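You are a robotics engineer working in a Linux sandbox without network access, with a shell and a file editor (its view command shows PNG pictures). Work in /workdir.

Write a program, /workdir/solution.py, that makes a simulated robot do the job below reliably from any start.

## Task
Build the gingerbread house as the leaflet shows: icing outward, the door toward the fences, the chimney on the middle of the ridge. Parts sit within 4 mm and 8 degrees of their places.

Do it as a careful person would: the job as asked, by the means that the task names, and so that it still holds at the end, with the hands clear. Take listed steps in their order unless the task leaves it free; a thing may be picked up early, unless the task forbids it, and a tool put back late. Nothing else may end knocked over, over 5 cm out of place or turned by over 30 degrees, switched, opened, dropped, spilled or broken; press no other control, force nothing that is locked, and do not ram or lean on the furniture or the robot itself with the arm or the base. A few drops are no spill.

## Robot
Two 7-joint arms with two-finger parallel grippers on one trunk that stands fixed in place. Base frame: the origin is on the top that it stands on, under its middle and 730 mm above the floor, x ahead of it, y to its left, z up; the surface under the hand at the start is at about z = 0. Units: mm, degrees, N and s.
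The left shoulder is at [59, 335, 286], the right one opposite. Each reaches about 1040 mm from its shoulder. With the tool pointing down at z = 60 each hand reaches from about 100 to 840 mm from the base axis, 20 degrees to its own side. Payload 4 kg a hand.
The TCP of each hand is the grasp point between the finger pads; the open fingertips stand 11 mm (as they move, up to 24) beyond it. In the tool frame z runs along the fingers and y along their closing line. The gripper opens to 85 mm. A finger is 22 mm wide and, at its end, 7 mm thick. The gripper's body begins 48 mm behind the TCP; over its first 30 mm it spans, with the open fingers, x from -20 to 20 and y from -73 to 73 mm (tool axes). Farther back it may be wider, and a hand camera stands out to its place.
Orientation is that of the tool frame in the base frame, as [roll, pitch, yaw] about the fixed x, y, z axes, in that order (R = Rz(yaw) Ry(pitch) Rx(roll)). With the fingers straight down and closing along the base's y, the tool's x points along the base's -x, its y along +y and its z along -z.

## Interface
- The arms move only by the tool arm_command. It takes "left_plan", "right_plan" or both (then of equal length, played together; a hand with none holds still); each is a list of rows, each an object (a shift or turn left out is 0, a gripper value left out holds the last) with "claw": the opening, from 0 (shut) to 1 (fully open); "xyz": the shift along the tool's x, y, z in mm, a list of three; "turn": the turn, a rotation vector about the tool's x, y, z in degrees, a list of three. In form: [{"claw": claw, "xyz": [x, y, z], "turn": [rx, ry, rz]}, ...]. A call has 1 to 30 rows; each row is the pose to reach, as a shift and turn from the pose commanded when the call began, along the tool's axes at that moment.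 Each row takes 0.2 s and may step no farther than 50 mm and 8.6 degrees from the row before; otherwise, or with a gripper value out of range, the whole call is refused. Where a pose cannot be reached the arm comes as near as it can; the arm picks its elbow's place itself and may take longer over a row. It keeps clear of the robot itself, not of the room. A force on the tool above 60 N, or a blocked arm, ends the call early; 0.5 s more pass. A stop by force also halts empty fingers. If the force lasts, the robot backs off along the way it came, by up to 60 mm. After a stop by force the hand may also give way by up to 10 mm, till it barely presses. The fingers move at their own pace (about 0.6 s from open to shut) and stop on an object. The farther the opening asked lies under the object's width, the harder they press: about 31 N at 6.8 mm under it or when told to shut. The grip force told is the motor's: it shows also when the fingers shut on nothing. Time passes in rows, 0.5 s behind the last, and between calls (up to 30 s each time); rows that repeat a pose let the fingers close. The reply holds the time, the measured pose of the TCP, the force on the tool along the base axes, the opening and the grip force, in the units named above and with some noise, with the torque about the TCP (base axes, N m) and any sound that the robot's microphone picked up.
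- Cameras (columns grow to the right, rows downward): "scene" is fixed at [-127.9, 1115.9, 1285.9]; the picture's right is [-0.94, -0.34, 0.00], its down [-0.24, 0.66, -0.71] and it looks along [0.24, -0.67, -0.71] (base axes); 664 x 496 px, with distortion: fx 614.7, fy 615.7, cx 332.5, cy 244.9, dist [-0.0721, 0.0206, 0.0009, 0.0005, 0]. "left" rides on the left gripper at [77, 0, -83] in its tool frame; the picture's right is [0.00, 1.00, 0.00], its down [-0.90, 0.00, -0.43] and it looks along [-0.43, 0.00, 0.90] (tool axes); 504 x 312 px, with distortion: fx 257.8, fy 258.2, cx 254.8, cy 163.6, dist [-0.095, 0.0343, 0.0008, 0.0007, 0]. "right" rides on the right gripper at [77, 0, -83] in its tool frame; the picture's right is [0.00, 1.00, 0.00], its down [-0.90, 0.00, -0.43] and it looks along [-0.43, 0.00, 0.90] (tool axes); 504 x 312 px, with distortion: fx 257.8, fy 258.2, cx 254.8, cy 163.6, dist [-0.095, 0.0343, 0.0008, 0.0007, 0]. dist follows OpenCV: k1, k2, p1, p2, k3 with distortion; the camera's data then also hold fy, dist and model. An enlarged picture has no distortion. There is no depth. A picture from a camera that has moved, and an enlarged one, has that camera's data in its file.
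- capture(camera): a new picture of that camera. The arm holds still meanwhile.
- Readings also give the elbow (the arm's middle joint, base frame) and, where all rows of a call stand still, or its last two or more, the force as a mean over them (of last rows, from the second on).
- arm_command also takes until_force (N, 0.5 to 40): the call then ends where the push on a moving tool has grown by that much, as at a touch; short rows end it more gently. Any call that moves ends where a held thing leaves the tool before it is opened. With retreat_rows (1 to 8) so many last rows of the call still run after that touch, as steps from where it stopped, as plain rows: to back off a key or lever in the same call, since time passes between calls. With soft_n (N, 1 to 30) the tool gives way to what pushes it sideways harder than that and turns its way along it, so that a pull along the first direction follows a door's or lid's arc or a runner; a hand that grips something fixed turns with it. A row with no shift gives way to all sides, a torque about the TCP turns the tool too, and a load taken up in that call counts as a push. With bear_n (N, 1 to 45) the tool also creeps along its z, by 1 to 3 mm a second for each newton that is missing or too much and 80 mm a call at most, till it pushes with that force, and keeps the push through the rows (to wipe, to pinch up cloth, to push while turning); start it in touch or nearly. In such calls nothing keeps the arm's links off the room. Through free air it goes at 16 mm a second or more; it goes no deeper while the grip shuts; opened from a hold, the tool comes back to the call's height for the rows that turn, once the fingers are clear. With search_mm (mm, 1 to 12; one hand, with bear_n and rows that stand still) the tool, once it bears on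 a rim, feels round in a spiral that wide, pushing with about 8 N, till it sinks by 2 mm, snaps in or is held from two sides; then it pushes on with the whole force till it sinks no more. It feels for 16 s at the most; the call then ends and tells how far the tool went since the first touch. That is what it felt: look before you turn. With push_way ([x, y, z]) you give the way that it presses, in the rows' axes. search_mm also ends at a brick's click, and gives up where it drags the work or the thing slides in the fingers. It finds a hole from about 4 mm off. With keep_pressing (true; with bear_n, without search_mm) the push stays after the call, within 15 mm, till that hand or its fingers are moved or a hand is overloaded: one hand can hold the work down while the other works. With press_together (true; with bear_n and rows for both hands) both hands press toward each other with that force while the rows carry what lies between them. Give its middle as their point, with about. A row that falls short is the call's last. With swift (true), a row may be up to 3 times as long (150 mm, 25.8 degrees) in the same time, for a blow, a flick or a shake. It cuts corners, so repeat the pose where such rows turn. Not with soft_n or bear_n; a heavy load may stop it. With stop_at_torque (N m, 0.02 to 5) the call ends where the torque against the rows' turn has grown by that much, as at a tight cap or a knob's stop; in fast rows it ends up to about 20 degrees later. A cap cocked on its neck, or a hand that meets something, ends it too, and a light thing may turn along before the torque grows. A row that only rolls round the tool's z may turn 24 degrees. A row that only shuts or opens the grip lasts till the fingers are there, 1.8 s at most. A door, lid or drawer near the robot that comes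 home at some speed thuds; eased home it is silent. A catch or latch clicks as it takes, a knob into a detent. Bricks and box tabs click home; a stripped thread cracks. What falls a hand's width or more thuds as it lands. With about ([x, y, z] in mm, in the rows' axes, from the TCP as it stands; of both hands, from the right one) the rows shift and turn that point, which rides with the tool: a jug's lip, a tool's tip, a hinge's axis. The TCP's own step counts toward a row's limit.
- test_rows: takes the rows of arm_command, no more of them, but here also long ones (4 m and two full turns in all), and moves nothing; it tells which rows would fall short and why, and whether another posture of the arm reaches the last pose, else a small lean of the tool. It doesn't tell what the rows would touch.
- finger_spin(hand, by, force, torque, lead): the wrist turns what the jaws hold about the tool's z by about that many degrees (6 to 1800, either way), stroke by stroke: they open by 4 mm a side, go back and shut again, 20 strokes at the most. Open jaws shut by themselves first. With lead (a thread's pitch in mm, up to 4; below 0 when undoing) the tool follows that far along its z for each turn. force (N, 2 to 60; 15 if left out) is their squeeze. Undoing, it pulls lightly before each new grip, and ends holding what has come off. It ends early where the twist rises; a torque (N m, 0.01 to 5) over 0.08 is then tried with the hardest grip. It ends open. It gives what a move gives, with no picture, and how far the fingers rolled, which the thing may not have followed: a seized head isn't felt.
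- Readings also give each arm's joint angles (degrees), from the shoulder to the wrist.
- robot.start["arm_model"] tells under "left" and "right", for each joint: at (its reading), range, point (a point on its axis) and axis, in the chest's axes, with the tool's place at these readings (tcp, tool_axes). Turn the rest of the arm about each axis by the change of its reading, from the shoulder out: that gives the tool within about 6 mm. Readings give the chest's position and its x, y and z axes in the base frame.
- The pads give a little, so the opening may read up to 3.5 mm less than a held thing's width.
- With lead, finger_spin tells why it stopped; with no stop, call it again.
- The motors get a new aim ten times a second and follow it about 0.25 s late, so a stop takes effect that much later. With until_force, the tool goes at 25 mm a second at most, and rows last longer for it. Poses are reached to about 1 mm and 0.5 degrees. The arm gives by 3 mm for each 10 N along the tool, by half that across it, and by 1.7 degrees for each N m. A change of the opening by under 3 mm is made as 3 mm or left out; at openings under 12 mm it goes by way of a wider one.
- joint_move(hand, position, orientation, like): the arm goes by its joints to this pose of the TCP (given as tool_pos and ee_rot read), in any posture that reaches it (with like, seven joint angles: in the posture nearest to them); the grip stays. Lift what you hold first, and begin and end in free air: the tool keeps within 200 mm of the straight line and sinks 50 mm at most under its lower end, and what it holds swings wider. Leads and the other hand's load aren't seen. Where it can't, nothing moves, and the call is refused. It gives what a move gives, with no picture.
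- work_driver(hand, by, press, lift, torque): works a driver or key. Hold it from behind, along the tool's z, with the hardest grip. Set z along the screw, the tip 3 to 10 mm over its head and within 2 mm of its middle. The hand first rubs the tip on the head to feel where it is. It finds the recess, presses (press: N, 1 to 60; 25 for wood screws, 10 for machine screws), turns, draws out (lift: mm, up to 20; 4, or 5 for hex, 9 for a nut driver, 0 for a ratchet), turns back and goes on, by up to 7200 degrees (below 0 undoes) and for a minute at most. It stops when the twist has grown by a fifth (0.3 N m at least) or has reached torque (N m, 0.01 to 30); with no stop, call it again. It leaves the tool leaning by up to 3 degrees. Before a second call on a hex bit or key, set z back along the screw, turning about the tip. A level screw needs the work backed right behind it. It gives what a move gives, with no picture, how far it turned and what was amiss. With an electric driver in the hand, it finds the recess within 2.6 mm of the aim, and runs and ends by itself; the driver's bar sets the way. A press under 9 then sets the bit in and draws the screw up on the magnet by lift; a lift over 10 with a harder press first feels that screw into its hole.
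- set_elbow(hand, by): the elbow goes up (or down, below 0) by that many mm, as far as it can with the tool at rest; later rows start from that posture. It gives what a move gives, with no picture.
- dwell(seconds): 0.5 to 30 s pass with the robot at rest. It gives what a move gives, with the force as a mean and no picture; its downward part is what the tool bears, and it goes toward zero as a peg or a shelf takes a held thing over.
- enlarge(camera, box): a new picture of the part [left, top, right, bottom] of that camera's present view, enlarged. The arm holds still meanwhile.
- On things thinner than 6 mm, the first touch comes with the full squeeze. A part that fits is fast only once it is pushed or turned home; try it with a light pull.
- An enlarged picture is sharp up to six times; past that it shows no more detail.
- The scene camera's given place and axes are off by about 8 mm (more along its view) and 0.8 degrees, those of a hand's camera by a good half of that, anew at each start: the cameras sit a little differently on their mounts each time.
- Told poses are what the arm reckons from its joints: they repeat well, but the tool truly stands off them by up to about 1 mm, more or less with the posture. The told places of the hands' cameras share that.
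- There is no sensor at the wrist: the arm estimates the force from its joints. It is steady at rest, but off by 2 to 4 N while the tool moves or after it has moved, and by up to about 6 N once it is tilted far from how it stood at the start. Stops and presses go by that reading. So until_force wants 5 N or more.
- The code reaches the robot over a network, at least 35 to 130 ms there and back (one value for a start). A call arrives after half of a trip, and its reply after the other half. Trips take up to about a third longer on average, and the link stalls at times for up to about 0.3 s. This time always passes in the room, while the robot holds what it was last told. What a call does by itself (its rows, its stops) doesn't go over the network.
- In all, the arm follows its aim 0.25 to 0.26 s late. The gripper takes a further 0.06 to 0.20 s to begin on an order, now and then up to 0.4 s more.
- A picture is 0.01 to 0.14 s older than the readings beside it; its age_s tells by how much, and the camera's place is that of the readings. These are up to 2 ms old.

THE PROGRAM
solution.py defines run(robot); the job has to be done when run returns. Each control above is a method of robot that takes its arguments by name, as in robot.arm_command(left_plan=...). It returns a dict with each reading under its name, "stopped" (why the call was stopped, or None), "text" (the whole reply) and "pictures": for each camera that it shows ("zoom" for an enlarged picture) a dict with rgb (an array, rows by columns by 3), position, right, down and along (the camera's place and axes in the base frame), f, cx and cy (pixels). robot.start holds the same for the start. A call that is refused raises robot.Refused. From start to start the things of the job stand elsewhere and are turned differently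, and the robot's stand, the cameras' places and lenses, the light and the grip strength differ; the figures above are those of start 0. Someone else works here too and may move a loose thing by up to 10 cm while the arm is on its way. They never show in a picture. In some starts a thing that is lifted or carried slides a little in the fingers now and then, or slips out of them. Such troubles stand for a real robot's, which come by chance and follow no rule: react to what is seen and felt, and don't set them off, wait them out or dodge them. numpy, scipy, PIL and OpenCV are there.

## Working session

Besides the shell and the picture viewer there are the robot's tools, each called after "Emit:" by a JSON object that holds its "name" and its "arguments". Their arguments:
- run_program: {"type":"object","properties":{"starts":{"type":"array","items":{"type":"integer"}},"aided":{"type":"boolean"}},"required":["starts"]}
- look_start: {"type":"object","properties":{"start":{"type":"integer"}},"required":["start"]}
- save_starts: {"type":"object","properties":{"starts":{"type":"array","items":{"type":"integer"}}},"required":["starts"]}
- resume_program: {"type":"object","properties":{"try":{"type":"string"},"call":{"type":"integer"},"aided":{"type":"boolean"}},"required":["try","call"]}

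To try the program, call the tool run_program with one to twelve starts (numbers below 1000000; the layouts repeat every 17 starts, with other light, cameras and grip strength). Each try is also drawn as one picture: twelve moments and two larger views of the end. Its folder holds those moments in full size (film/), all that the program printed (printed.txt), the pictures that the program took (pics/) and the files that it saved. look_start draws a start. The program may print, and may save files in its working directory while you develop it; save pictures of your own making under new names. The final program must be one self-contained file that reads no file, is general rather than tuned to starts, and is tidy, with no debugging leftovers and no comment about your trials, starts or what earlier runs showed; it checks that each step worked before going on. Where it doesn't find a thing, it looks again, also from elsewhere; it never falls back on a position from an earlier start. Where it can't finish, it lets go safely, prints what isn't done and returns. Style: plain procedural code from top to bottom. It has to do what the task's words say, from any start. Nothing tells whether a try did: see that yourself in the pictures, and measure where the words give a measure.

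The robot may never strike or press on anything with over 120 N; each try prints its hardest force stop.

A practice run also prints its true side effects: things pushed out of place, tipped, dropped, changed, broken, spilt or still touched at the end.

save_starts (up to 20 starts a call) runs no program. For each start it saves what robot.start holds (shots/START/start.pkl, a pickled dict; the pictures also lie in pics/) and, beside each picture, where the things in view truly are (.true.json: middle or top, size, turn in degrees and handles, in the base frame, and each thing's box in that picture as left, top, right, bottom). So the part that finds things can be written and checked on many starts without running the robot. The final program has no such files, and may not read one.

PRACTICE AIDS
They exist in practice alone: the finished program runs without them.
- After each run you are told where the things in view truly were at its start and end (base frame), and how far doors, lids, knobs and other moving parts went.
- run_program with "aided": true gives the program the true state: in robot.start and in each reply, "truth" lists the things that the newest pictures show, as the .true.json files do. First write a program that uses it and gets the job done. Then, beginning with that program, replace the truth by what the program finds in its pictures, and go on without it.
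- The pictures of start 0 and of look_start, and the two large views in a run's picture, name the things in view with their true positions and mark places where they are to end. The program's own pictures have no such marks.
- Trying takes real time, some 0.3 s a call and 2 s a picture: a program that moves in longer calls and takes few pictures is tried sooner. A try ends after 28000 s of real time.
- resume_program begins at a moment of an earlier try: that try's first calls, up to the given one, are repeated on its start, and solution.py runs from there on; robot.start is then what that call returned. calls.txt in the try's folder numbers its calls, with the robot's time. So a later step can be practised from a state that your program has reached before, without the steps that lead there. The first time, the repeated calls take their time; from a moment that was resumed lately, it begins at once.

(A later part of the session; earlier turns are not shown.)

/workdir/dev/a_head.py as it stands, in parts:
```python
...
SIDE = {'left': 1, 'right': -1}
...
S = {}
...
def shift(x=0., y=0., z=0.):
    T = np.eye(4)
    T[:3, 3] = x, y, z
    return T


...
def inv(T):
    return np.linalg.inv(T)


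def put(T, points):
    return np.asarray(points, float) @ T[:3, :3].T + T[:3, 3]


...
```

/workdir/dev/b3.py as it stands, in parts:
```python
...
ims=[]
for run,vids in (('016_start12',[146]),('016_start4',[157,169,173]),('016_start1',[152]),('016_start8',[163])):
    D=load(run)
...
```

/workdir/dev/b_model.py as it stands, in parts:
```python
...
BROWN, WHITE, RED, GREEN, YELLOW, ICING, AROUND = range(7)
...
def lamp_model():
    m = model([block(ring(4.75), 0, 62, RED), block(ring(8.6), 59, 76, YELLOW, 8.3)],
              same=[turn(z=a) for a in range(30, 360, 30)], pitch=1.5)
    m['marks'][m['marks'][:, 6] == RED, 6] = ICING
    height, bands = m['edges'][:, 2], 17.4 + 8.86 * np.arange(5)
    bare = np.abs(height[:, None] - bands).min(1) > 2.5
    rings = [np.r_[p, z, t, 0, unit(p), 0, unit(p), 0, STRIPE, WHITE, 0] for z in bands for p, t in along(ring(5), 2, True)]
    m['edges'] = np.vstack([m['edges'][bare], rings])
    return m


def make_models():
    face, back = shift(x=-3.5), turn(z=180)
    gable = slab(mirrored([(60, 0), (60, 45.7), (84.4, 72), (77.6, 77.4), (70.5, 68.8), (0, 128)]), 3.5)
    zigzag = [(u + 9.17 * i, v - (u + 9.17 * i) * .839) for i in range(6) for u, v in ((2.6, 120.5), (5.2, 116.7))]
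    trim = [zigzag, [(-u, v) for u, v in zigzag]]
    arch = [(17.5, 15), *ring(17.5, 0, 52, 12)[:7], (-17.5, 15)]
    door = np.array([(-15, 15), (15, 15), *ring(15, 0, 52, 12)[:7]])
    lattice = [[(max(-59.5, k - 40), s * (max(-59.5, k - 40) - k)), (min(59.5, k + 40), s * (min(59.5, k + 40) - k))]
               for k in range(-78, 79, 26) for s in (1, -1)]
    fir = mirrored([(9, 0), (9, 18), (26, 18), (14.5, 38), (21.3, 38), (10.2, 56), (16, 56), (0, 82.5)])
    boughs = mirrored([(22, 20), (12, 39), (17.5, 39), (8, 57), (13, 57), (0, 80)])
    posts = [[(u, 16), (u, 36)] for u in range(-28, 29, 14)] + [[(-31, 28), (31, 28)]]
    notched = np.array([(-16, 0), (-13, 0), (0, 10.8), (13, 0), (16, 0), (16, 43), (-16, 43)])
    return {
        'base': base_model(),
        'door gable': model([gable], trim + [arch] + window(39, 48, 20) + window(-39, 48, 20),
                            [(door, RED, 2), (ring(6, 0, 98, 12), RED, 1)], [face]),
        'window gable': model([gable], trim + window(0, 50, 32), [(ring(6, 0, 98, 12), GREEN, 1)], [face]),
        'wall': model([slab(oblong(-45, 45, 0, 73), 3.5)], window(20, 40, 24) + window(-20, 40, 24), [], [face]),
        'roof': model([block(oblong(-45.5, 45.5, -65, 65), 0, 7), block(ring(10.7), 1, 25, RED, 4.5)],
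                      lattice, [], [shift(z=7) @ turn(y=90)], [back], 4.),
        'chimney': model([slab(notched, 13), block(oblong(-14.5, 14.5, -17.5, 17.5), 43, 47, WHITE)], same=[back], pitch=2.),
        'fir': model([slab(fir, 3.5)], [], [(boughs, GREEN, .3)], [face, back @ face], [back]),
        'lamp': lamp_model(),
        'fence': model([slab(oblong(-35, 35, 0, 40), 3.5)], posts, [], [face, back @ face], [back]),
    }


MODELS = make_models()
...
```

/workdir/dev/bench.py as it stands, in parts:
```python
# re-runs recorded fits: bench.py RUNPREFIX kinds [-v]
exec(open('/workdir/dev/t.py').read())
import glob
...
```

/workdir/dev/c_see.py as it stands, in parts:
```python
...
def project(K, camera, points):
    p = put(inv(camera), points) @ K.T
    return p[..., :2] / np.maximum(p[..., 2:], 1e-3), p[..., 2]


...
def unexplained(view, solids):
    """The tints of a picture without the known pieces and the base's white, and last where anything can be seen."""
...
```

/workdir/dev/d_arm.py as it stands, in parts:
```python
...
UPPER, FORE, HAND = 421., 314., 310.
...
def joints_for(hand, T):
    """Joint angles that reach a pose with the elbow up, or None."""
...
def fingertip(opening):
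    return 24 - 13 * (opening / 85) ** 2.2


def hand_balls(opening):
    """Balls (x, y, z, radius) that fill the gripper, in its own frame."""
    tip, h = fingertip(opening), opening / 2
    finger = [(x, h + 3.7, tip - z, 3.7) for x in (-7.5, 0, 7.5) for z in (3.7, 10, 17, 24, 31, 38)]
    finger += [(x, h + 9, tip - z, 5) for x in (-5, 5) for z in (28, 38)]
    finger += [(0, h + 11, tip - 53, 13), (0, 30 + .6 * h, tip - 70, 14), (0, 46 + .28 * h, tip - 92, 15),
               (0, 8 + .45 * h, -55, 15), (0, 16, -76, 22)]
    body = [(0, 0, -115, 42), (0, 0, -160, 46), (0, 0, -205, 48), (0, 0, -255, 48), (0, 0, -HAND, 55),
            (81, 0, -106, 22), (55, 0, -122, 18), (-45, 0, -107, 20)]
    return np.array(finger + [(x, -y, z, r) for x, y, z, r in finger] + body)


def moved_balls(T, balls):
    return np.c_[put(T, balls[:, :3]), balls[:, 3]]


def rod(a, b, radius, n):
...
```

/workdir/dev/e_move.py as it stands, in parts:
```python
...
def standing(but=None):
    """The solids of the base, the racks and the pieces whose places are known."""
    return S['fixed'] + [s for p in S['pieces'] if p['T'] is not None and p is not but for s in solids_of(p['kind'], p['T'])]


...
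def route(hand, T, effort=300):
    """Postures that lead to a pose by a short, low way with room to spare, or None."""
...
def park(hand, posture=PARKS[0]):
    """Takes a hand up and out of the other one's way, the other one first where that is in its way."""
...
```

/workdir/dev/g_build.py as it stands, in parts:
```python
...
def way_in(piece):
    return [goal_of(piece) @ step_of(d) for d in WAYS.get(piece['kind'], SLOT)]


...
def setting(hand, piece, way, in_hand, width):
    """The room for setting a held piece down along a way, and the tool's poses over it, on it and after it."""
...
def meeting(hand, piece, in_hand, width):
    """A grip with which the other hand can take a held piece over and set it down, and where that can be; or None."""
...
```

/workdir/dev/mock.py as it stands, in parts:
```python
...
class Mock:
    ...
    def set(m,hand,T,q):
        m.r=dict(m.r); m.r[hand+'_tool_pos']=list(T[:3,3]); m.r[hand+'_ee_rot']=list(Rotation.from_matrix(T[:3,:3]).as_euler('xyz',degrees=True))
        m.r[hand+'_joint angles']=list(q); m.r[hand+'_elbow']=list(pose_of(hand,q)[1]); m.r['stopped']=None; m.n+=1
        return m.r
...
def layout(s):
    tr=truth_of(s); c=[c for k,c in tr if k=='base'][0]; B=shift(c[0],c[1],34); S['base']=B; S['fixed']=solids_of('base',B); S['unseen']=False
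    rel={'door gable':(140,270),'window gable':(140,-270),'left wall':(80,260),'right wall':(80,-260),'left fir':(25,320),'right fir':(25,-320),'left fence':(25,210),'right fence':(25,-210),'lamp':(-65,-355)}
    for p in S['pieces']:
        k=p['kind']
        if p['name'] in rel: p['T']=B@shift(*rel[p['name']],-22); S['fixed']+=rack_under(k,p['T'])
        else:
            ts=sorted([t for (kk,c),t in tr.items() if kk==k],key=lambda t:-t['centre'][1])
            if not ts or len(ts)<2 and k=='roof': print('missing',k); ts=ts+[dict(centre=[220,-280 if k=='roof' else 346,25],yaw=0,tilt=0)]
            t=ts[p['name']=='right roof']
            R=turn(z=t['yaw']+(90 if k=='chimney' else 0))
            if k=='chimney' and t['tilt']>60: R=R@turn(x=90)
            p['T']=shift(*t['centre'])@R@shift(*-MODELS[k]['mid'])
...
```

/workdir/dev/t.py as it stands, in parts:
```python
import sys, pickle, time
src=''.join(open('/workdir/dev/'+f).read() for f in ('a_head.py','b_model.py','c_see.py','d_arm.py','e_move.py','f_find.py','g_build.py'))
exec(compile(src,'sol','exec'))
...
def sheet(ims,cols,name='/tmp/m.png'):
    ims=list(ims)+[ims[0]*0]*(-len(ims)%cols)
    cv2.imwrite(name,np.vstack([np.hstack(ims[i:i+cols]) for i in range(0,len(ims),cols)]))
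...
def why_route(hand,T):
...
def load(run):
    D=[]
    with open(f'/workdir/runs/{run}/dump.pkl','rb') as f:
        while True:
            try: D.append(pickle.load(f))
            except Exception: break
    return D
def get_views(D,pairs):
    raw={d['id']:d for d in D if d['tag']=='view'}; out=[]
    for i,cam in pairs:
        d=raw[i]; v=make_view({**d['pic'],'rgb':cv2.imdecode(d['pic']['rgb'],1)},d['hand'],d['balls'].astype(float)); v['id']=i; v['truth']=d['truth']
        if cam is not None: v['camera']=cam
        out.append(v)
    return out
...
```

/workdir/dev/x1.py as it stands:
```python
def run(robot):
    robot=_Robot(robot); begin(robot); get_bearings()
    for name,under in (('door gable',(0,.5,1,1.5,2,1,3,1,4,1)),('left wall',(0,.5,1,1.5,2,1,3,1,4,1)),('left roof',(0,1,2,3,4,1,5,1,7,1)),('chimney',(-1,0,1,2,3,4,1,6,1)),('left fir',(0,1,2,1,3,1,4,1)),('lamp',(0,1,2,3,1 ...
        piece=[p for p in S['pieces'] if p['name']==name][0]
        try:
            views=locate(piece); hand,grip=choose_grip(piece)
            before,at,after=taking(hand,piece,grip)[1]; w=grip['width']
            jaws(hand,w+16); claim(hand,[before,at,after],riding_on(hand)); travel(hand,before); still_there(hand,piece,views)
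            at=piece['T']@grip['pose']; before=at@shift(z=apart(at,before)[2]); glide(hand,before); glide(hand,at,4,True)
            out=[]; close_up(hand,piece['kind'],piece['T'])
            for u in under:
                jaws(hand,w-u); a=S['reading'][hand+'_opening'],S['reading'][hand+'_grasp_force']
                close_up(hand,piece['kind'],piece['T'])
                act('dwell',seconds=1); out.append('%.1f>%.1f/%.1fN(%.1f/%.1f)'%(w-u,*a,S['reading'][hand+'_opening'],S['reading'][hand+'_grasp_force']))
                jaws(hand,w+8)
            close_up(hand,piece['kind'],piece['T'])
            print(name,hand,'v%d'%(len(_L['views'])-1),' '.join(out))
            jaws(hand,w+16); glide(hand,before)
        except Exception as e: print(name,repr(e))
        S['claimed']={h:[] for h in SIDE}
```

View /tmp/m.png

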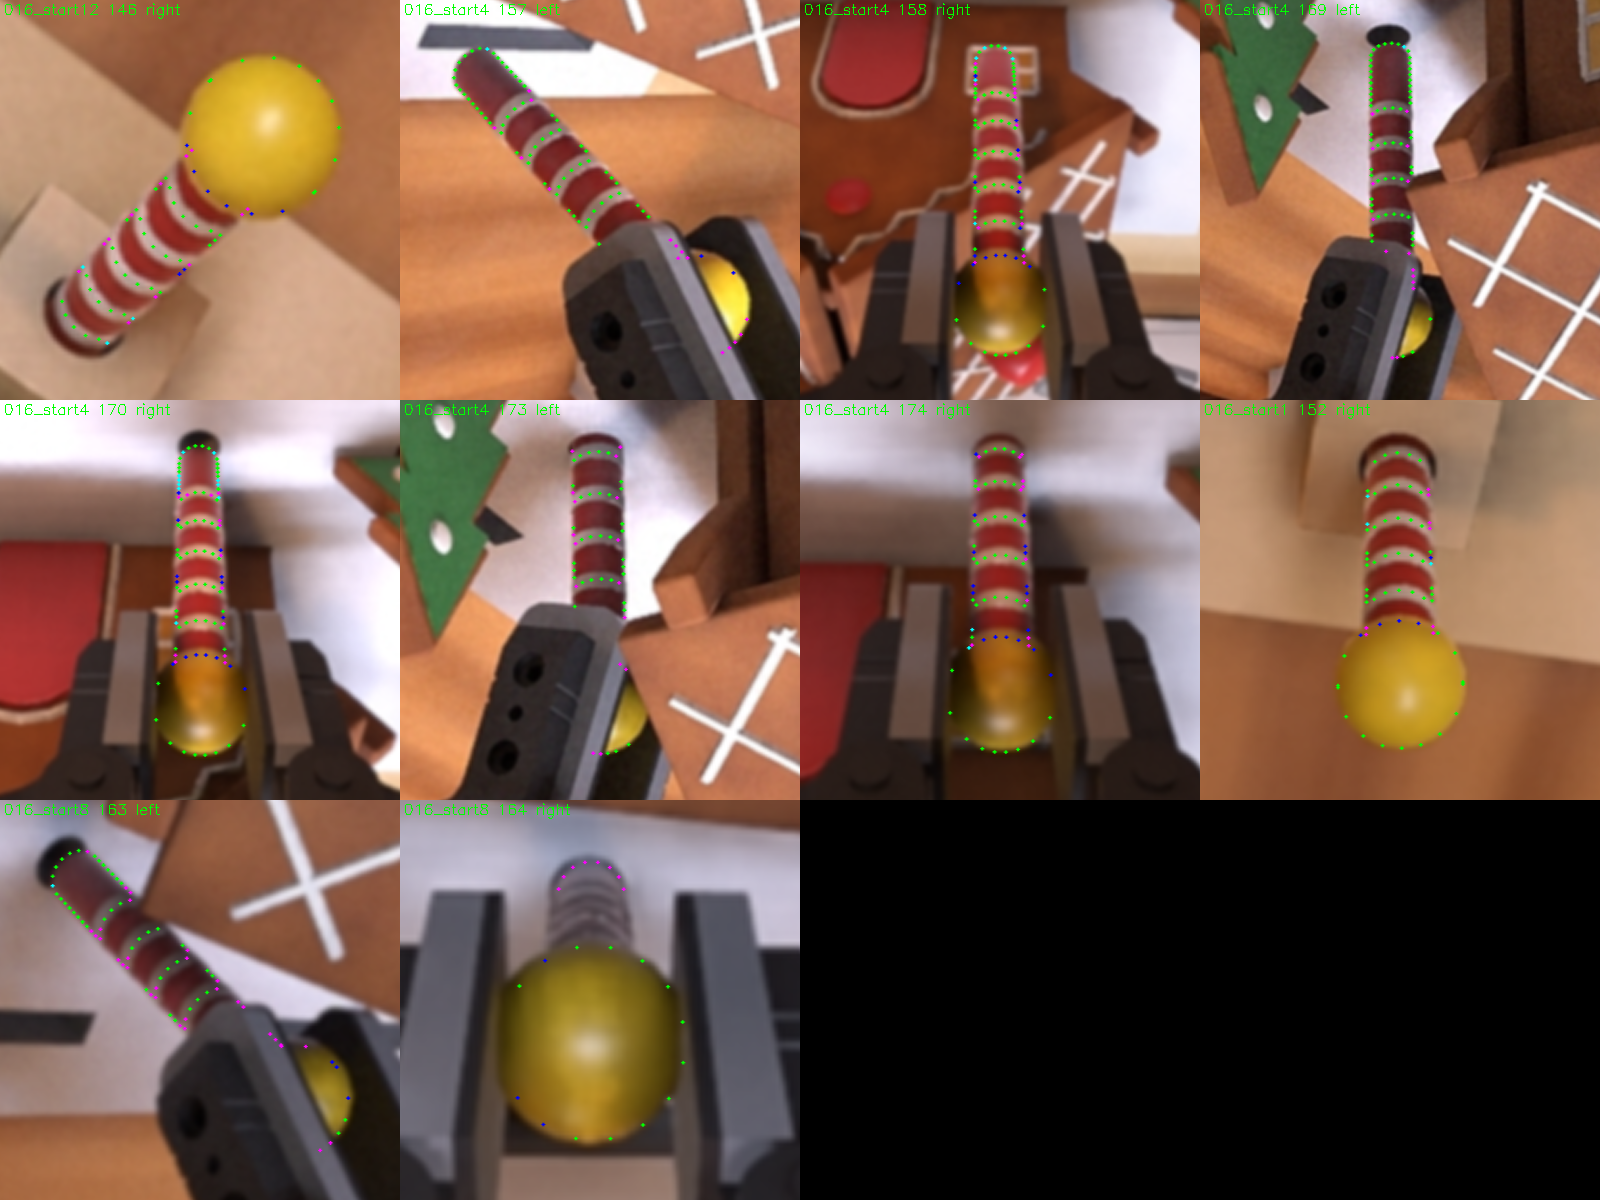

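```bash
cd /workdir/dev; sed -i 's/block(ring(8.6), 59, 76, YELLOW, 8.3)/block(ring(8.8), 58.5, 76, YELLOW, 8.5)/' b_model.py; cat > b4.py <<'EOF'
exec(open('/workdir/dev/t.py').read())
def linkage(opening):
    tip,h=fingertip(opening),opening/2
    A=(13.2,-77.5); B=(h+7.5,tip-44.5); C=(h+25.5,tip-51); Dv=(55.5+.155*h,-63.8-.56*h); E=(30.6,-83.5)
    return [(A,B,19.5),(B,C,13.5),(C,Dv,13.5),(Dv,E,13.5)]
ims=[]
for run,name,k in (('016_start4','door gable',0),('016_start4','left wall',1),('016_start4','left roof',1),('016_start4','right fence',1),('016_start11','window gable',1),('016_start11','right fir',1)):
    D=load(run); i0=[i for i,d in enumerate(D) if d['tag']=='piece' and d['name']==name][0]
    d=[d for d in D[i0:] if d['tag']=='fit' and d['about'] is not None][k]
    S.update(d['state']); V=get_views(D,d['views']); hand=list(S['held'])[0]; v=[v for v in V if v['hand']!=hand][0]; T=d['about']; op=S['held'][hand]['opening']
    im=v['image'][...,::-1].copy(); im=np.clip((im/255.)**.6*255,0,255).astype(np.uint8); z=520/im.shape[0]; im=cv2.resize(im,None,fx=z,fy=z)
    for a,b,w in linkage(op):
        for sy in (1,-1):
            P=put(T,[(w,a[0]*sy,a[1]),(w,b[0]*sy,b[1]),(-w,b[0]*sy,b[1]),(-w,a[0]*sy,a[1])]); px=project(v['K'],v['camera'],P)[0]*z
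            cv2.polylines(im,[px.round().astype(np.int32)],True,(0,255,0) if w>15 else (255,255,0),1,cv2.LINE_AA)
    out=np.zeros((520,760,3),np.uint8); w=min(760,im.shape[1]); o=(im.shape[1]-w)//2; out[:,:w]=im[:520,o:o+w]; ims.append(out)
sheet(ims,2)
EOF
python3 b4.py
```

```text
(no output)
```

View /tmp/m.png

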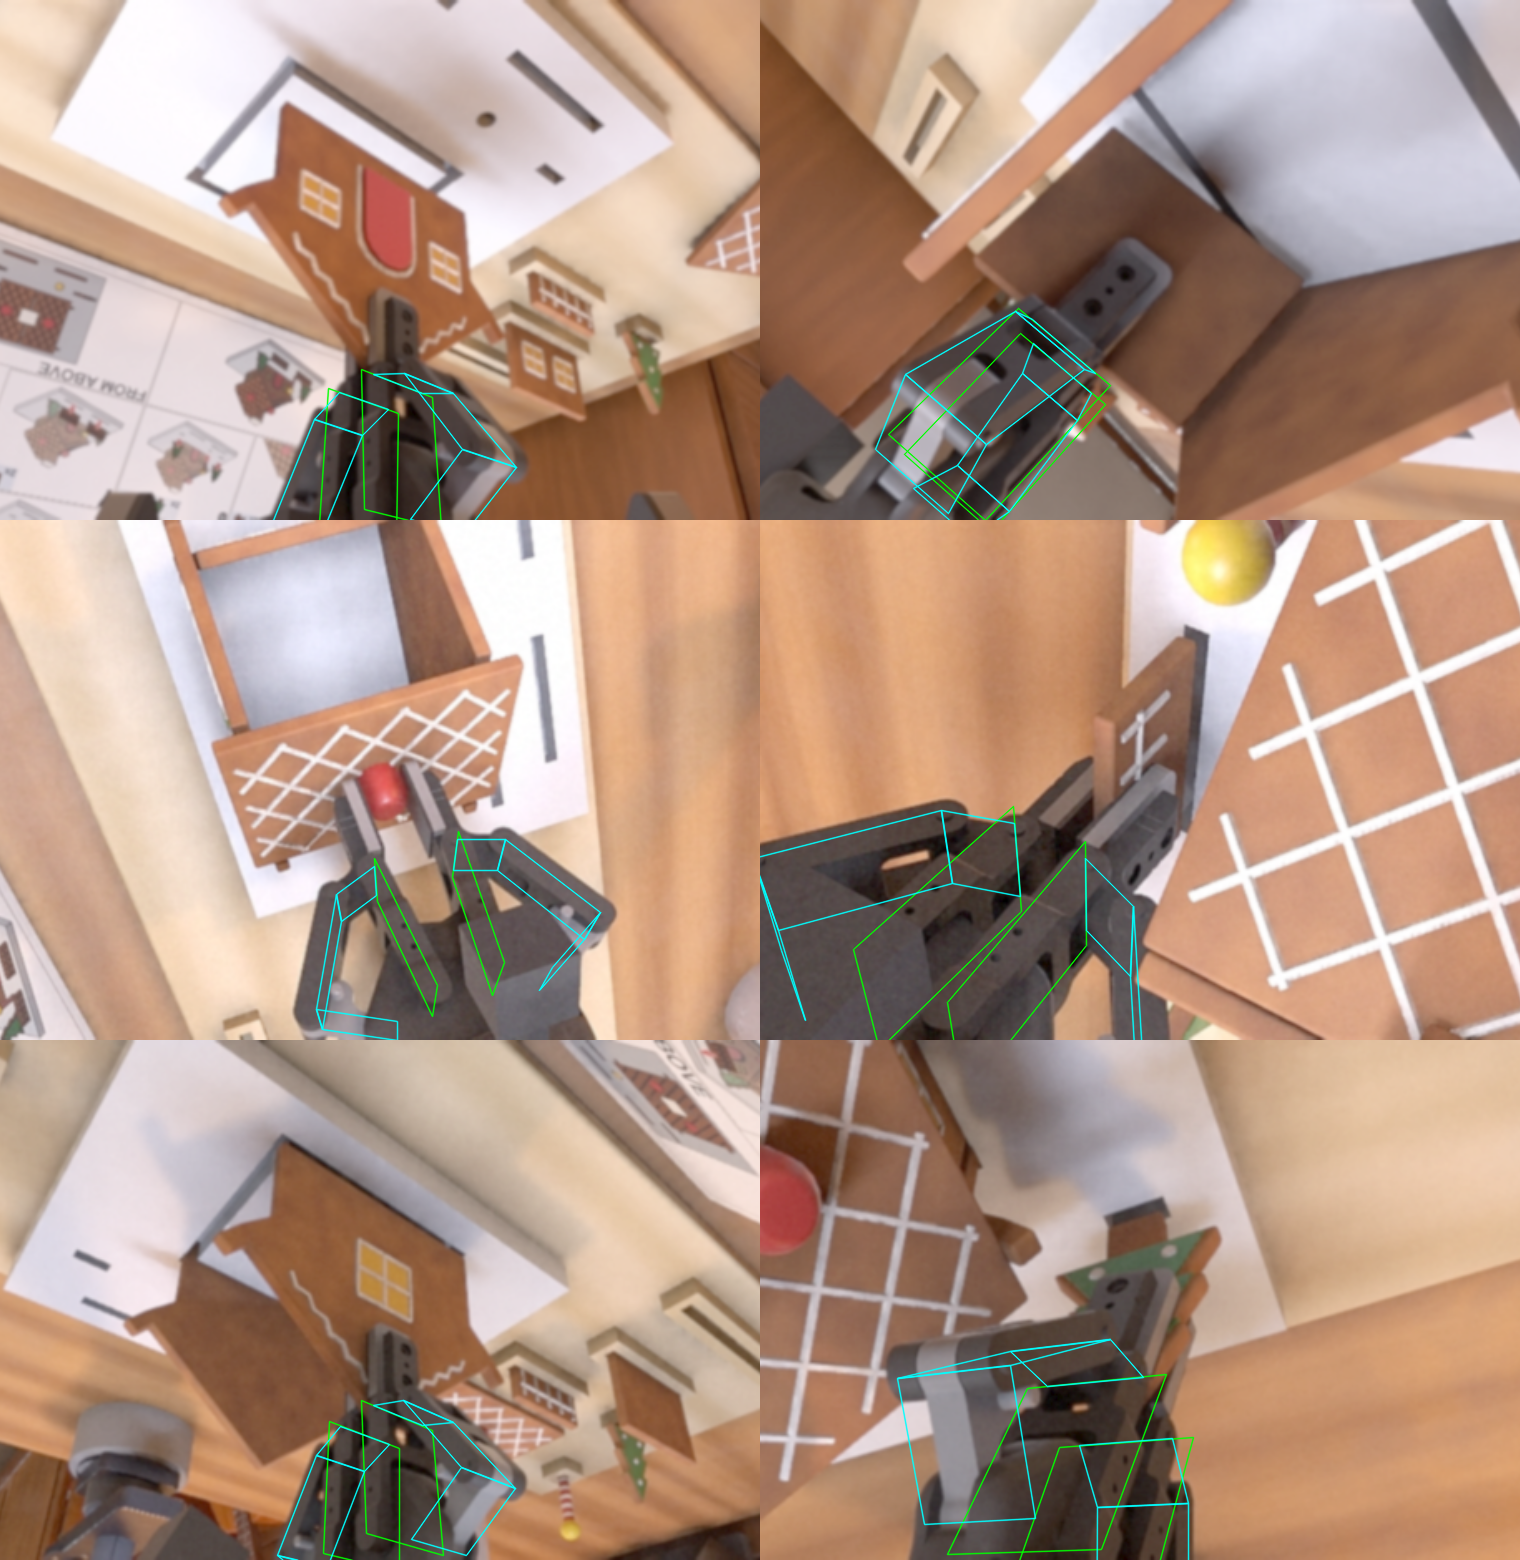

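```bash
cd /workdir/dev; python3 - <<'EOF'
s=open('d_arm.py').read()
old=s[s.index("def hand_balls"):s.index("def moved_balls")]
new='''def hand_balls(opening):
    """Balls (x, y, z, radius) that fill the gripper, in its own frame."""
    tip, h = fingertip(opening), opening / 2
    finger = [(x, h + 3.7, tip - z, 3.7) for x in (-7.5, 0, 7.5) for z in (3.7, 10, 17, 24, 31, 38)]
    finger += [(x, h + 9, tip - z, 5) for x in (-5, 5) for z in (28, 38)]
    knuckle, elbow = (h + 8, tip - 47), (h + 25, tip - 51.5)
    outer = [knuckle, *np.linspace(elbow, (55 + .155 * h, -64 - .56 * h), 5)]
    finger += [(x, y, z, 7.5) for x in (-7.5, 7.5) for y, z in outer]
    finger += [(x, y, z, 8) for x in (-11.5, 11.5) for y, z in np.linspace(knuckle, (13, -77), 5)[1:4]]
    finger += [(0, 42, -76 - .25 * h, 13), (0, 16, -80, 22)]
    body = [(0, 0, -115, 42), (0, 0, -160, 46), (0, 0, -205, 48), (0, 0, -255, 48), (0, 0, -HAND, 55),
            (81, 0, -106, 22), (55, 0, -122, 18), (-45, 0, -107, 20)]
    return np.array(finger + [(x, -y, z, r) for x, y, z, r in finger] + body)


'''
s=s.replace(old,new); open('d_arm.py','w').write(s)
EOF
grep -h "== \|squeeze" ../runs/016_start*/log.txt | awk '/==/{n=$3" "$4} /squeeze/{print n, $3,$4,$5,$6}' | sed 's/ call / /; s/left //; s/right //' | sort | awk '{k=$1; a[k]=a[k]" | "$(NF-2)" "$(NF-1)" "$NF} END{for(k in a) print k, a[k]}' | cut -c1-520
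```

```text
window  | 6 6.7 2.1 | 6 6.7 2.8 | 6 6.7 4.0 | 6 6.7 4.2 | 6 6.7 5.5 | 6 6.8 2.1 | 6 6.8 3.0 | 6 6.8 3.2 | 6 6.8 3.9 | 6 6.8 3.9 | 6 6.8 4.0 | 6 6.9 3.4
fir  | 6 6.7 2.4 | 6 6.7 2.5 | 6 6.7 3.3 | 6 6.7 3.5 | 6 6.7 3.7 | 6 6.7 4.9 | 6 6.8 3.1 | 6 6.8 3.4 | 6 6.8 4.3 | 6 6.8 4.6 | 6 6.9 3.8 | 6 6.9 3.8
fence  | 6 6.0 26.5 | 6 6.4 27.0 | 6 6.4 27.2 | 6 6.5 16.3 | 6 6.5 18.0 | 6 6.7 3.0
chimney  | 22.5 25.0 6.3 | 23.0 25.1 5.4 | 23.0 25.2 5.8 | 25.0 27.1 5.6 | 25.0 27.2 5.7 | 25.5 27.5 7.0 | 25.5 27.6 5.1 | 25.5 27.6 5.3 | 25.5 27.6 5.4 | 25.5 27.6 6.3 | 25.5 28.8 7.2 | 31.0 33.1 6.0 | 31.5 34.0 6.7 | 31.5 34.6 7.0 | 42 45.2 6.5
wall  | 5.8 6.8 3.2 | 6 5.6 23.9 | 6 6.7 2.1 | 6 6.7 2.7 | 6 6.7 2.7 | 6 6.7 2.7 | 6 6.7 2.9 | 6 6.7 3.2 | 6 6.7 3.3 | 6 6.7 3.8 | 6 6.7 4.1 | 6 6.7 4.5 | 6 6.8 2.2 | 6 6.8 2.3 | 6 6.8 2.5 | 6 6.8 2.5 | 6 6.8 2.5 | 6 6.8 2.6 | 6 6.8 2.7 | 6 6.8 2.9 | 6 6.8 2.9 | 6 6.8 3.7 | 6 6.9 2.5 | 6 6.9 2.7
roof  | 17.5 20.0 7.2 | 17.5 20.4 6.7 | 18 19.8 5.9 | 18 19.8 6.0 | 18 19.8 6.2 | 18 19.8 8.2 | 18 19.8 8.5 | 18 19.9 5.4 | 18 19.9 5.8 | 18 20.0 5.6 | 18 20.0 5.8 | 18 20.0 5.9 | 18 20.0 7.2 | 18 20.0 7.3 | 18 20.0 7.5 | 18 20.0 7.6 | 18 20.0 7.7 | 18 20.1 5.5 | 18 20.1 6.6 | 18 20.1 6.6 | 18 20.1 8.8 | 18 20.4 5.7 | 18 20.4 5.9 | 18 20.5 5.7 | 18 20.5 6.8
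lamp  | 14 16.8 5.4 | 14 16.8 6.7 | 14 16.8 6.8 | 14 16.8 8.2
door  | 6 6.7 2.1 | 6 6.7 2.3 | 6 6.7 2.9 | 6 6.7 3.9 | 6 6.7 3.9 | 6 6.8 2.4 | 6 6.8 2.5 | 6 6.8 2.7 | 6 6.8 2.9 | 6 6.8 3.9 | 6 6.8 5.0 | 6 6.9 2.6
```

```bash
cd /workdir; grep -h -A9 "== .* fence" runs/016_start{4,8,11}/log.txt | grep "fence\|still\|squeeze\|grip" | cut -c1-200; sed -n '1,3p' runs/016_start4/calls.txt | cut -c1-200; grep -n "claw" runs/016_start4/calls.txt | sed -n '60,70p' | cut -c1-220
```

```text
 664 == left fence call 423 real 960
 672   grip left w 7 lean 0 yaw 91
 681   still True v178 [ 0.8  1.2  1.4  0.4  1.1 -0.6] true [357, 180, 32] yaw -90 tilt 0 err [-0.5 -0.8  0.3]
 684   still True v179 [-0.1 -0.1 -0.1  0.  -0.1 -0. ] true [357, 180, 32] yaw -90 tilt 0 err [-0.6 -0.9  0.3]
 686   squeeze True 6 6.4 27.2
 711 == right fence call 460 real 1014
 718   grip right w 7 lean 0 yaw -90
 732   still True v193 [0.2 0.4 0.4 0.  0.1 0. ] true [357, -240, 32] yaw -90 tilt 0 err [-0.4 -1.1 -1.3]
 735   still True v194 [ 0.1 -0.  -0.1  0.  -0.3  0. ] true [357, -240, 32] yaw -90 tilt 0 err [-0.3 -1.1 -1.4]
 736   squeeze True 6 6.4 27.0
 668 == left fence call 417 real 954
 677   grip left w 7 lean 0 yaw -90
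 687   still True v176 [ 1.9  1.6  1.6  0.6 -0.4 -0.7] true [357, 180, 32] yaw -90 tilt 0 err [0.5 0.5 0.2]
 690   still True v177 [ 0.2  0.1  0.1  0.2 -0.3 -0. ] true [357, 180, 32] yaw -90 tilt 0 err [0.6 0.6 0.3]
 694   squeeze True 6 6.7 3.0
 719 == right fence call 456 real 1012
 725   grip right w 7 lean 0 yaw 90
 738   still True v191 [ 0.3 -1.1  1.  -0.4  0.5  0.2] true [357, -240, 32] yaw -90 tilt 0 err [-2.5  1.1 -0.9]
 741   still True v192 [-0.2 -0.1  0.1 -0.   0.4 -0. ] true [357, -240, 32] yaw -90 tilt 0 err [-2.6  1.1 -0.8]
 743   squeeze True 6 6.0 26.5
 679 == left fence call 431 real 983
 688   grip left w 7 lean 0 yaw -89
 696   still True v178 [ 1.4  1.5  1.8  0.4  0.8 -0.6] true [307, 230, 32] yaw -90 tilt 0 err [-0.5 -0.8  0.9]
 700   still True v179 [-0.  -0.   0.  -0.1  0.2  0.1] true [307, 230, 32] yaw -90 tilt 0 err [-0.5 -0.8  0.9]
 701   squeeze True 6 6.5 18.0
 727 == right fence call 464 real 1036
 736   grip right w 7 lean 0 yaw 90
 742   still True v191 [ 0.3  1.1  1.2  0.1  0.9 -0. ] true [307, -190, 32] yaw -90 tilt 0 err [ 0.2 -0.1 -1. ]
 746   still True v192 [ 0.1  0.2 -0.   0.2 -0.1 -0.1] true [307, -190, 32] yaw -90 tilt 0 err [ 0.2  0.  -1. ]
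 747   squeeze True 6 6.5 16.3
1 3.0 s joint_move
2 7.9 s joint_move
3 8.0 s capture
```

```bash
cd /workdir/dev; for s in 5 16; do sed -n '/== chimney/,/== left fir/p' ../runs/016_start$s/log.txt | cut -c1-210 | head -42; echo; done; (python3 mock.py 0 5 > /tmp/a.txt &  python3 mock.py 10 16 > /tmp/b.txt; wait); cat /tmp/a.txt /tmp/b.txt | sed 's/.*\( chimney \)/\1/' | cut -c1-600
```

```text
 473 == chimney call 296 real 661
 487   confirm True v[126, 127] sure 0.80 moved [ 0.2  0.2 -0.5 -0.7  0.7 -0.2] true [132, 284, 17] yaw -135 tilt 88 err [-1.1 -0.1 -0.4]
 487   grip right w 47 lean 90 yaw -46
 499   still True v128 [-0.  -0.1  0.  -0.1  0.1 -0. ] true [132, 284, 17] yaw -135 tilt 88 err [-1.2 -0.1 -0.4]
 503   still True v129 [-0.1 -0.1  0.  -0.1  0.1  0. ] true [132, 284, 17] yaw -135 tilt 88 err [-1.2 -0.1 -0.5]
 511   squeeze True 42 45.2 6.5
 513   HANDOVER chimney call 318
 520     held v[130, 131] sure 0.75 moved [-1.2  0.5 -0.1  0.3  0.4  0.3] | goal [-146.1  167.7   12.2    1.2  -24.8  -78.6] true [164, 142, 179] yaw -168 tilt 23 err [-0.4  0.3  1. ]
 528 REFUSED joint_move it found no way there; nothing moved
 528   HITCH it found no way there; nothing moved
 528   HANDOVER chimney call 324
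 535     held v[132, 133] sure 0.89 moved [ 0.3  0.5 -1.4  0.6  0.   0. ] | goal [-145.3  166.    11.2    1.2  -25.5  -78.8] true [164, 142, 179] yaw -168 tilt 24 err [ 0.2 -1.3 -0.2]
 550     held v[134, 135] sure 0.73 moved [-0.7 -0.3 -0.7 -0.2 -0.2  0.8] | goal [-145.4  166.4   10.2    0.7  -25.5  -78.2] true [164, 142, 179] yaw -168 tilt 24 err [ 0.2 -0.7 -1.1]
 557   squeeze True 25.5 28.8 7.2
 562     held v[136, 137] sure 0.80 moved [ 0.3 -0.3 -0.3 -0.1 -0.2  0. ] | goal [-145.5  165.9   10.     0.5  -25.7  -78.2] true [164, 141, 179] yaw -168 tilt 24 err [ 0.1 -0.1 -1.4]
 562   HITCH there is no room to set it down
 562   HANDOVER chimney call 343
 562   HITCH there is no way to set it down
 562   HANDOVER chimney call 343
 562   HITCH there is no way to set it down
 562   HANDOVER chimney call 343
 562   HITCH there is no way to set it down
 562   HANDOVER chimney call 343
 562   HITCH there is no way to set it down
 562   HITCH giving up at the chimney
 562   HITCH there is no room to set it down
 580   HITCH no way to clear the left hand
 580 END ['chimney', 'left fir', 'right fir', 'lamp', 'left fence', 'right fence'] real 829

 422 == chimney call 261 real 603
 437   likely chimney ['0.69 [  82 -374   19]', '0.58 [  98 -427   35]', '0.46 [ 116 -310   35]', '0.38 [ 370 -209   35]']
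 448   confirm False v[117] sure 0.07 moved [-0.4 -0.1  0.5 -0.1  0.4 -0.2] true [185, 427, 17] yaw 155 tilt 88 err [-103.1 -800.9    2.1]
 450   confirm False v[118] sure 0.00 moved [-0.  0.  0.  0.  0.  0.] true [185, 427, 17] yaw 155 tilt 88 err [ -87.2 -853.9   18.4]
 452   confirm False v[119] sure 0.04 moved [-4.1 -5.  -0.1  0.2 -0.   0.1] true [185, 427, 17] yaw 155 tilt 88 err [ -68.9 -737.3   18.4]
 462   likely chimney ['3.23 [186 429  16]', '0.45 [116 318  35]', '0.32 [172 431  36]', '0.29 [105 457  36]']
 475   confirm True v[125, 126] sure 0.86 moved [ 0.2 -0.  -0.6 -1.8 -0.1 -0.4] true [185, 427, 17] yaw 155 tilt 88 err [ 0.8  0.8 -0.5]
 475   grip left w 26.0 lean 120 yaw -25
 484   still True v127 [-0.2  0.1  0.   0.   0.2  0.5] true [185, 427, 17] yaw 155 tilt 88 err [ 0.9  0.9 -0.4]
 489   still True v128 [-0.   0.1 -0.  -0.   0.  -0. ] true [185, 427, 17] yaw 155 tilt 88 err [ 0.9  0.9 -0.3]
 491   squeeze True 23.0 25.1 5.4
 492   HANDOVER chimney call 302
 500   HITCH no free way for the left hand
 500   HANDOVER chimney call 303
 512   HITCH no free way for the left hand
 512   HANDOVER chimney call 305
 524   HITCH no free way for the left hand
 524   HANDOVER chimney call 307
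 536   HITCH no free way for the left hand
 536   HANDOVER chimney call 309
 548   HITCH no free way for the left hand
 548   HANDOVER chimney call 311
 560   HITCH no free way for the left hand
 560   HITCH giving up at the chimney
 569     held v[129, 130] sure 0.88 moved [-0.3  0.1  0.4  0.2 -0.1  0.1] | goal [ 161.3 -397.9  -89.1   76.8   48.8   51.5] true [185, 428, 59] yaw 156 tilt 88 err [ 0.7  0.4 -0.5]
 572     held v[131, 132] sure 0.81 moved [-0.3 -0.  -0.  -0.1  0.1  0. ] | goal [ 161.5 -397.9 -113.2   76.6   48.7   51.6] true [185, 428, 35] yaw 156 tilt 88 err [ 0.5  0.4 -0.5]
 572   lined True [-0.3 -0.2  0.6  0.  -0.   0.1]
 574     held v[133, 134] sure 0.84 moved [-0.1 -0.4  0.3 -0.1  0.1  0. ] | goal [ 161.3 -398.  -121.3   76.5   48.7   51.7] true [185, 428, 27] yaw 156 tilt 88 err [ 0.7  0.4 -0.6]
 575     held v[135, 136] sure 0.62 moved [ 0.2  0.3 -0.7  0.3  0.3  0. ] | goal [ 160.7 -397.5 -129.7   76.7   49.1   51.8] true [185, 428, 18] yaw 156 tilt 88 err [ 1.2 -0.1 -0.1]
 575   sink chimney True [-0.2  0.8 -0.3  0.2  0.3  0.1] 5.5
 592 END ['chimney', 'left fir', 'right fir', 'lamp', 'left fence', 'right fence'] real 872

== 0 sim 78+555 s, 226 moves, cpu 32 s []
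 chimney r w26 lean100 yaw-8 room9 HANDOVER at [383. -86. 200.] w34 lean0/31; left fir l w7 lean0 yaw-90 room27/11; right fir r w7 lean0 yaw90 room27/11; lamp r w17 lean20 yaw60 room39/9; left fence l w70 lean0 yaw-0 room6/6; right fence r w70 lean0 yaw180 room6/6;
== 5 sim 79+613 s, 234 moves, cpu 32 s []
 chimney r w47 lean90 yaw-45 room2 HANDOVER at [163. 142. 180.] w28 lean60/15; left fir l w7 lean15 yaw90 room26/6; right fir l w7 lean15 yaw90 room26/13; lamp l w17 lean20 yaw-90 room33/9; left fence l w70 lean0 yaw-0 room6/6; right fence r w70 lean0 yaw180 room6/6;
== 10 sim 79+522 s, 215 moves, cpu 21 s []
 chimney l w28 lean60 yaw-20 room9/15; left fir l w7 lean0 yaw-90 room27/11; right fir r w7 lean0 yaw90 room27/11; lamp r w17 lean20 yaw60 room39/9; left fence l w70 lean0 yaw-0 room6/6; right fence r w70 lean0 yaw180 room6/6;
== 16 sim 78+573 s, 230 moves, cpu 28 s []
 chimney l w26 lean120 yaw-25 room8 HANDOVER at [240.  55. 182.] w34 lean0/21; left fir l w7 lean0 yaw-90 room27/11; right fir r w7 lean0 yaw-90 room27/11; lamp r w17 lean20 yaw-120 room39/9; left fence l w70 lean0 yaw180 room6/6; right fence r w7 lean15 yaw90 room4/4;
```

```bash
cd /workdir/dev; cat > b5.py <<'EOF'
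exec(open('/workdir/dev/mock.py').read().split("if __name__")[0])
def restore(run,vid,s):
    D=load(run); d=[d for d in D if d['tag']=='fit' and vid in [i for i,_ in d['views']]][-1]
    r=Mock(s); S.update(d['state']); S['robot']=r; S['line']=''
    for h in SIDE: r.set(h,S['aim'][h],joints_for(h,S['aim'][h])); r.r[h+'_opening']=S['jaws'][h]; r.r[h+'_grasp_force']=10
    S['reading']=r.r; S['claimed']={h:[] for h in SIDE}; return r,d
if __name__=='__main__':
    r,d=restore('016_start5',136,5); print(r.start['arm_model']['left']['joints'] if 'joints' in r.start['arm_model']['left'] else r.start['arm_model']['left'])
    hand,p=list(S['held'].items())[0]
    for same in MODELS['chimney']['same']:
        ih=p['in hand']@same; poses=[T@inv(ih) for T in way_in(p)]; print(hand,[joints_for(hand,T) for T in poses],setting(hand,p,way_in(p),ih,p['width'])[0])
        for z in (0,24,48,72): print('  up',z,joints_for(hand,shift(z=z)@poses[0]),'back',joints_for(hand,poses[-1]@shift(z=-z)))
    r,d=restore('016_start16',129,16); hand,p=list(S['held'].items())[0]
    g,T=meeting(hand,p,p['in hand'],p['width']); park('right'); why_route(hand,T@inv(p['in hand'])); print(route(hand,T@inv(p['in hand'])))
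EOF
python3 b5.py 2>&1 | cut -c1-900
```

```text
{'at': [14.94, 9.07, -24.74, 88.52, 3.8, 83.23, 140.16], 'range': [[-175.0, 175.0], [-126.0, 126.0], [-175.0, 175.0], [2.0, 145.0], [-175.0, 175.0], [-117.0, 117.0], [-175.0, 175.0]], 'point': [[60.0, 330.0, -128.3], [61.4, 335.2, 0.0], [95.1, 332.8, 207.8], [123.1, 319.3, 416.0], [277.9, 181.8, 391.9], [358.6, 114.3, 379.4], [358.5, 114.1, 211.9]], 'axis': [[0.0, 0.0, -1.0], [0.2578, 0.9662, 0.0], [0.1523, -0.0406, 0.9875], [0.6334, 0.771, -0.066], [0.7624, -0.6363, -0.1177], [0.6408, 0.7677, -0.0001], [0.0002, -0.0003, -1.0]], 'slides': [False, False, False, False, False, False, False], 'tcp': [358.5, 114.0, 69.9], 'tool_axes': [[-1.0, 0.0001, -0.0001], [0.0001, 1.0, -0.0003], [0.0002, -0.0003, -1.0]]}
left [None, None] -99.0
  up 0 None back None
  up 24 None back None
  up 48 None back None
  up 72 None back None
left [array([ 16.49,  28.62,   0.  , 139.18, -99.2 ,  57.26, -13.87]), array([  16.49,   29.95,    0.  ,  139.43, -100.2 ,   57.53,  -12.01])] 16.01491488861181
  up 0 [ 16.49  28.62   0.   139.18 -99.2   57.26 -13.87] back [  16.49   29.95    0.    139.43 -100.2    57.53  -12.01]
  up 24 [ 16.49  23.85   0.   138.   -95.35  56.51 -20.9 ] back [ 12.14  27.26   0.   139.85 -94.46  58.12 -14.81]
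  up 48 [ 16.49  19.36   0.   136.49 -91.36  56.15 -28.1 ] back [  7.65  24.62   0.   139.88 -88.49  59.15 -17.9 ]
  up 72 [ 16.49  15.21   0.   134.67 -87.35  56.22 -35.3 ] back [  3.06  22.08   0.   139.52 -82.49  60.71 -21.11]
route left [ -3.  33.   0. 134.  22.  45.   8.] [125.  82.   0. 139.  62.  89. -17.] [204.3 419.   74.9] [227.62  94.58 199.87]
 first  | last 
   0 43/53 need 25 robot -81(#158/154 at [-20, -14, 389])
   120 48/58 need 25 robot -90(#158/154 at [-20, -12, 398])
   200 55/65 need 25 robot -98(#158/154 at [-19, -8, 410])
   280 no ik
   360 no ik
   440 no ik
   520 no ik
None
```

```bash
cd /workdir/dev; grep -h "likely chimney" ../runs/016_start{0,5,10,16}/log.txt | cut -c1-160; cat > b6.py <<'EOF'
exec(open('/workdir/dev/t.py').read())
ims=[]
for s,c in ((0,(181,346,17)),(10,None),(16,(185,427,17))):
    D=load('016_start%d'%s); d=[d for d in D if d['tag']=='likely' and d['kind']=='chimney'][0]; S.update(d['state']); V=get_views(D,d['views'])
    c=[t['centre'] for v in V for t in v['truth'] if 'chimney' in t['name']]; print(s,c[:1]); c=c[0]
    for v in V:
        px,dep=project(v['K'],v['camera'],np.array([c],float))
        if dep[0]>0 and 0<px[0,0]<v['image'].shape[1] and 0<px[0,1]<v['image'].shape[0]:
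            h=int(90*v['K'][0,0]/dep[0]); M=np.array([[150/h,0,150-px[0,0]*150/h],[0,150/h,150-px[0,1]*150/h]])
            im=cv2.warpAffine(v['image'][...,::-1].copy(),M,(300,300)); u=unexplained(v,standing()); m=cv2.warpAffine(cv2.resize((u[...,[BROWN,WHITE,6]]*[255,255,90]).astype(np.uint8)[...,::-1],v['image'].shape[1::-1]),M,(300,300))
            cv2.putText(im,'%d v%d'%(s,v['id']),(3,14),0,.5,(0,255,0),1); ims+= [im,m]
sheet(ims,6)
EOF
python3 b6.py
```

```text
  80   likely chimney ['0.49 [ 411 -266   21]', '0.47 [ 193 -433   35]', '0.13 [ 124 -435   35]', '0.08 [ 372 -259   36]']
 439   likely chimney ['0.38 [518 -32  35]', '0.23 [  90 -447   36]', '0.18 [ 365 -223   35]', '0.00 [ 356 -348   18]']
 462   likely chimney ['4.03 [181 347  15]', '1.09 [508 -23  36]', '0.68 [111 300  36]', '0.37 [167 347  36]']
  81   likely chimney ['3.55 [131 283  17]', '0.14 [  32 -451   36]', '0.04 [ 323 -260   35]', '0.01 [  83 -448   36]']
  82   likely chimney ['0.48 [ 367 -257   36]', '0.45 [171 367  35]', '0.21 [  82 -448   35]', '0.03 [ 133 -444   36]']
 526   likely chimney ['0.72 [  88 -114   20]', '0.26 [519 -38  36]', '0.17 [ 363 -230   35]', '0.00 [  97 -438   35]']
 554   likely chimney ['3.38 [171 367  17]', '0.88 [514 -17  36]', '0.32 [159 368  35]', '0.14 [93 99 36]']
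  80   likely chimney ['0.46 [ 122 -396   35]', '0.33 [  83 -397   35]', '0.28 [ 197 -393   35]', '0.11 [ 373 -208   35]']
 437   likely chimney ['0.69 [  82 -374   19]', '0.58 [  98 -427   35]', '0.46 [ 116 -310   35]', '0.38 [ 370 -209   35]']
 462   likely chimney ['3.23 [186 429  16]', '0.45 [116 318  35]', '0.32 [172 431  36]', '0.29 [105 457  36]']
0 [[181.0, 346.0, 17.0]]
10 [[172.0, 368.0, 17.0]]
16 [[185.0, 427.0, 17.0]]
```

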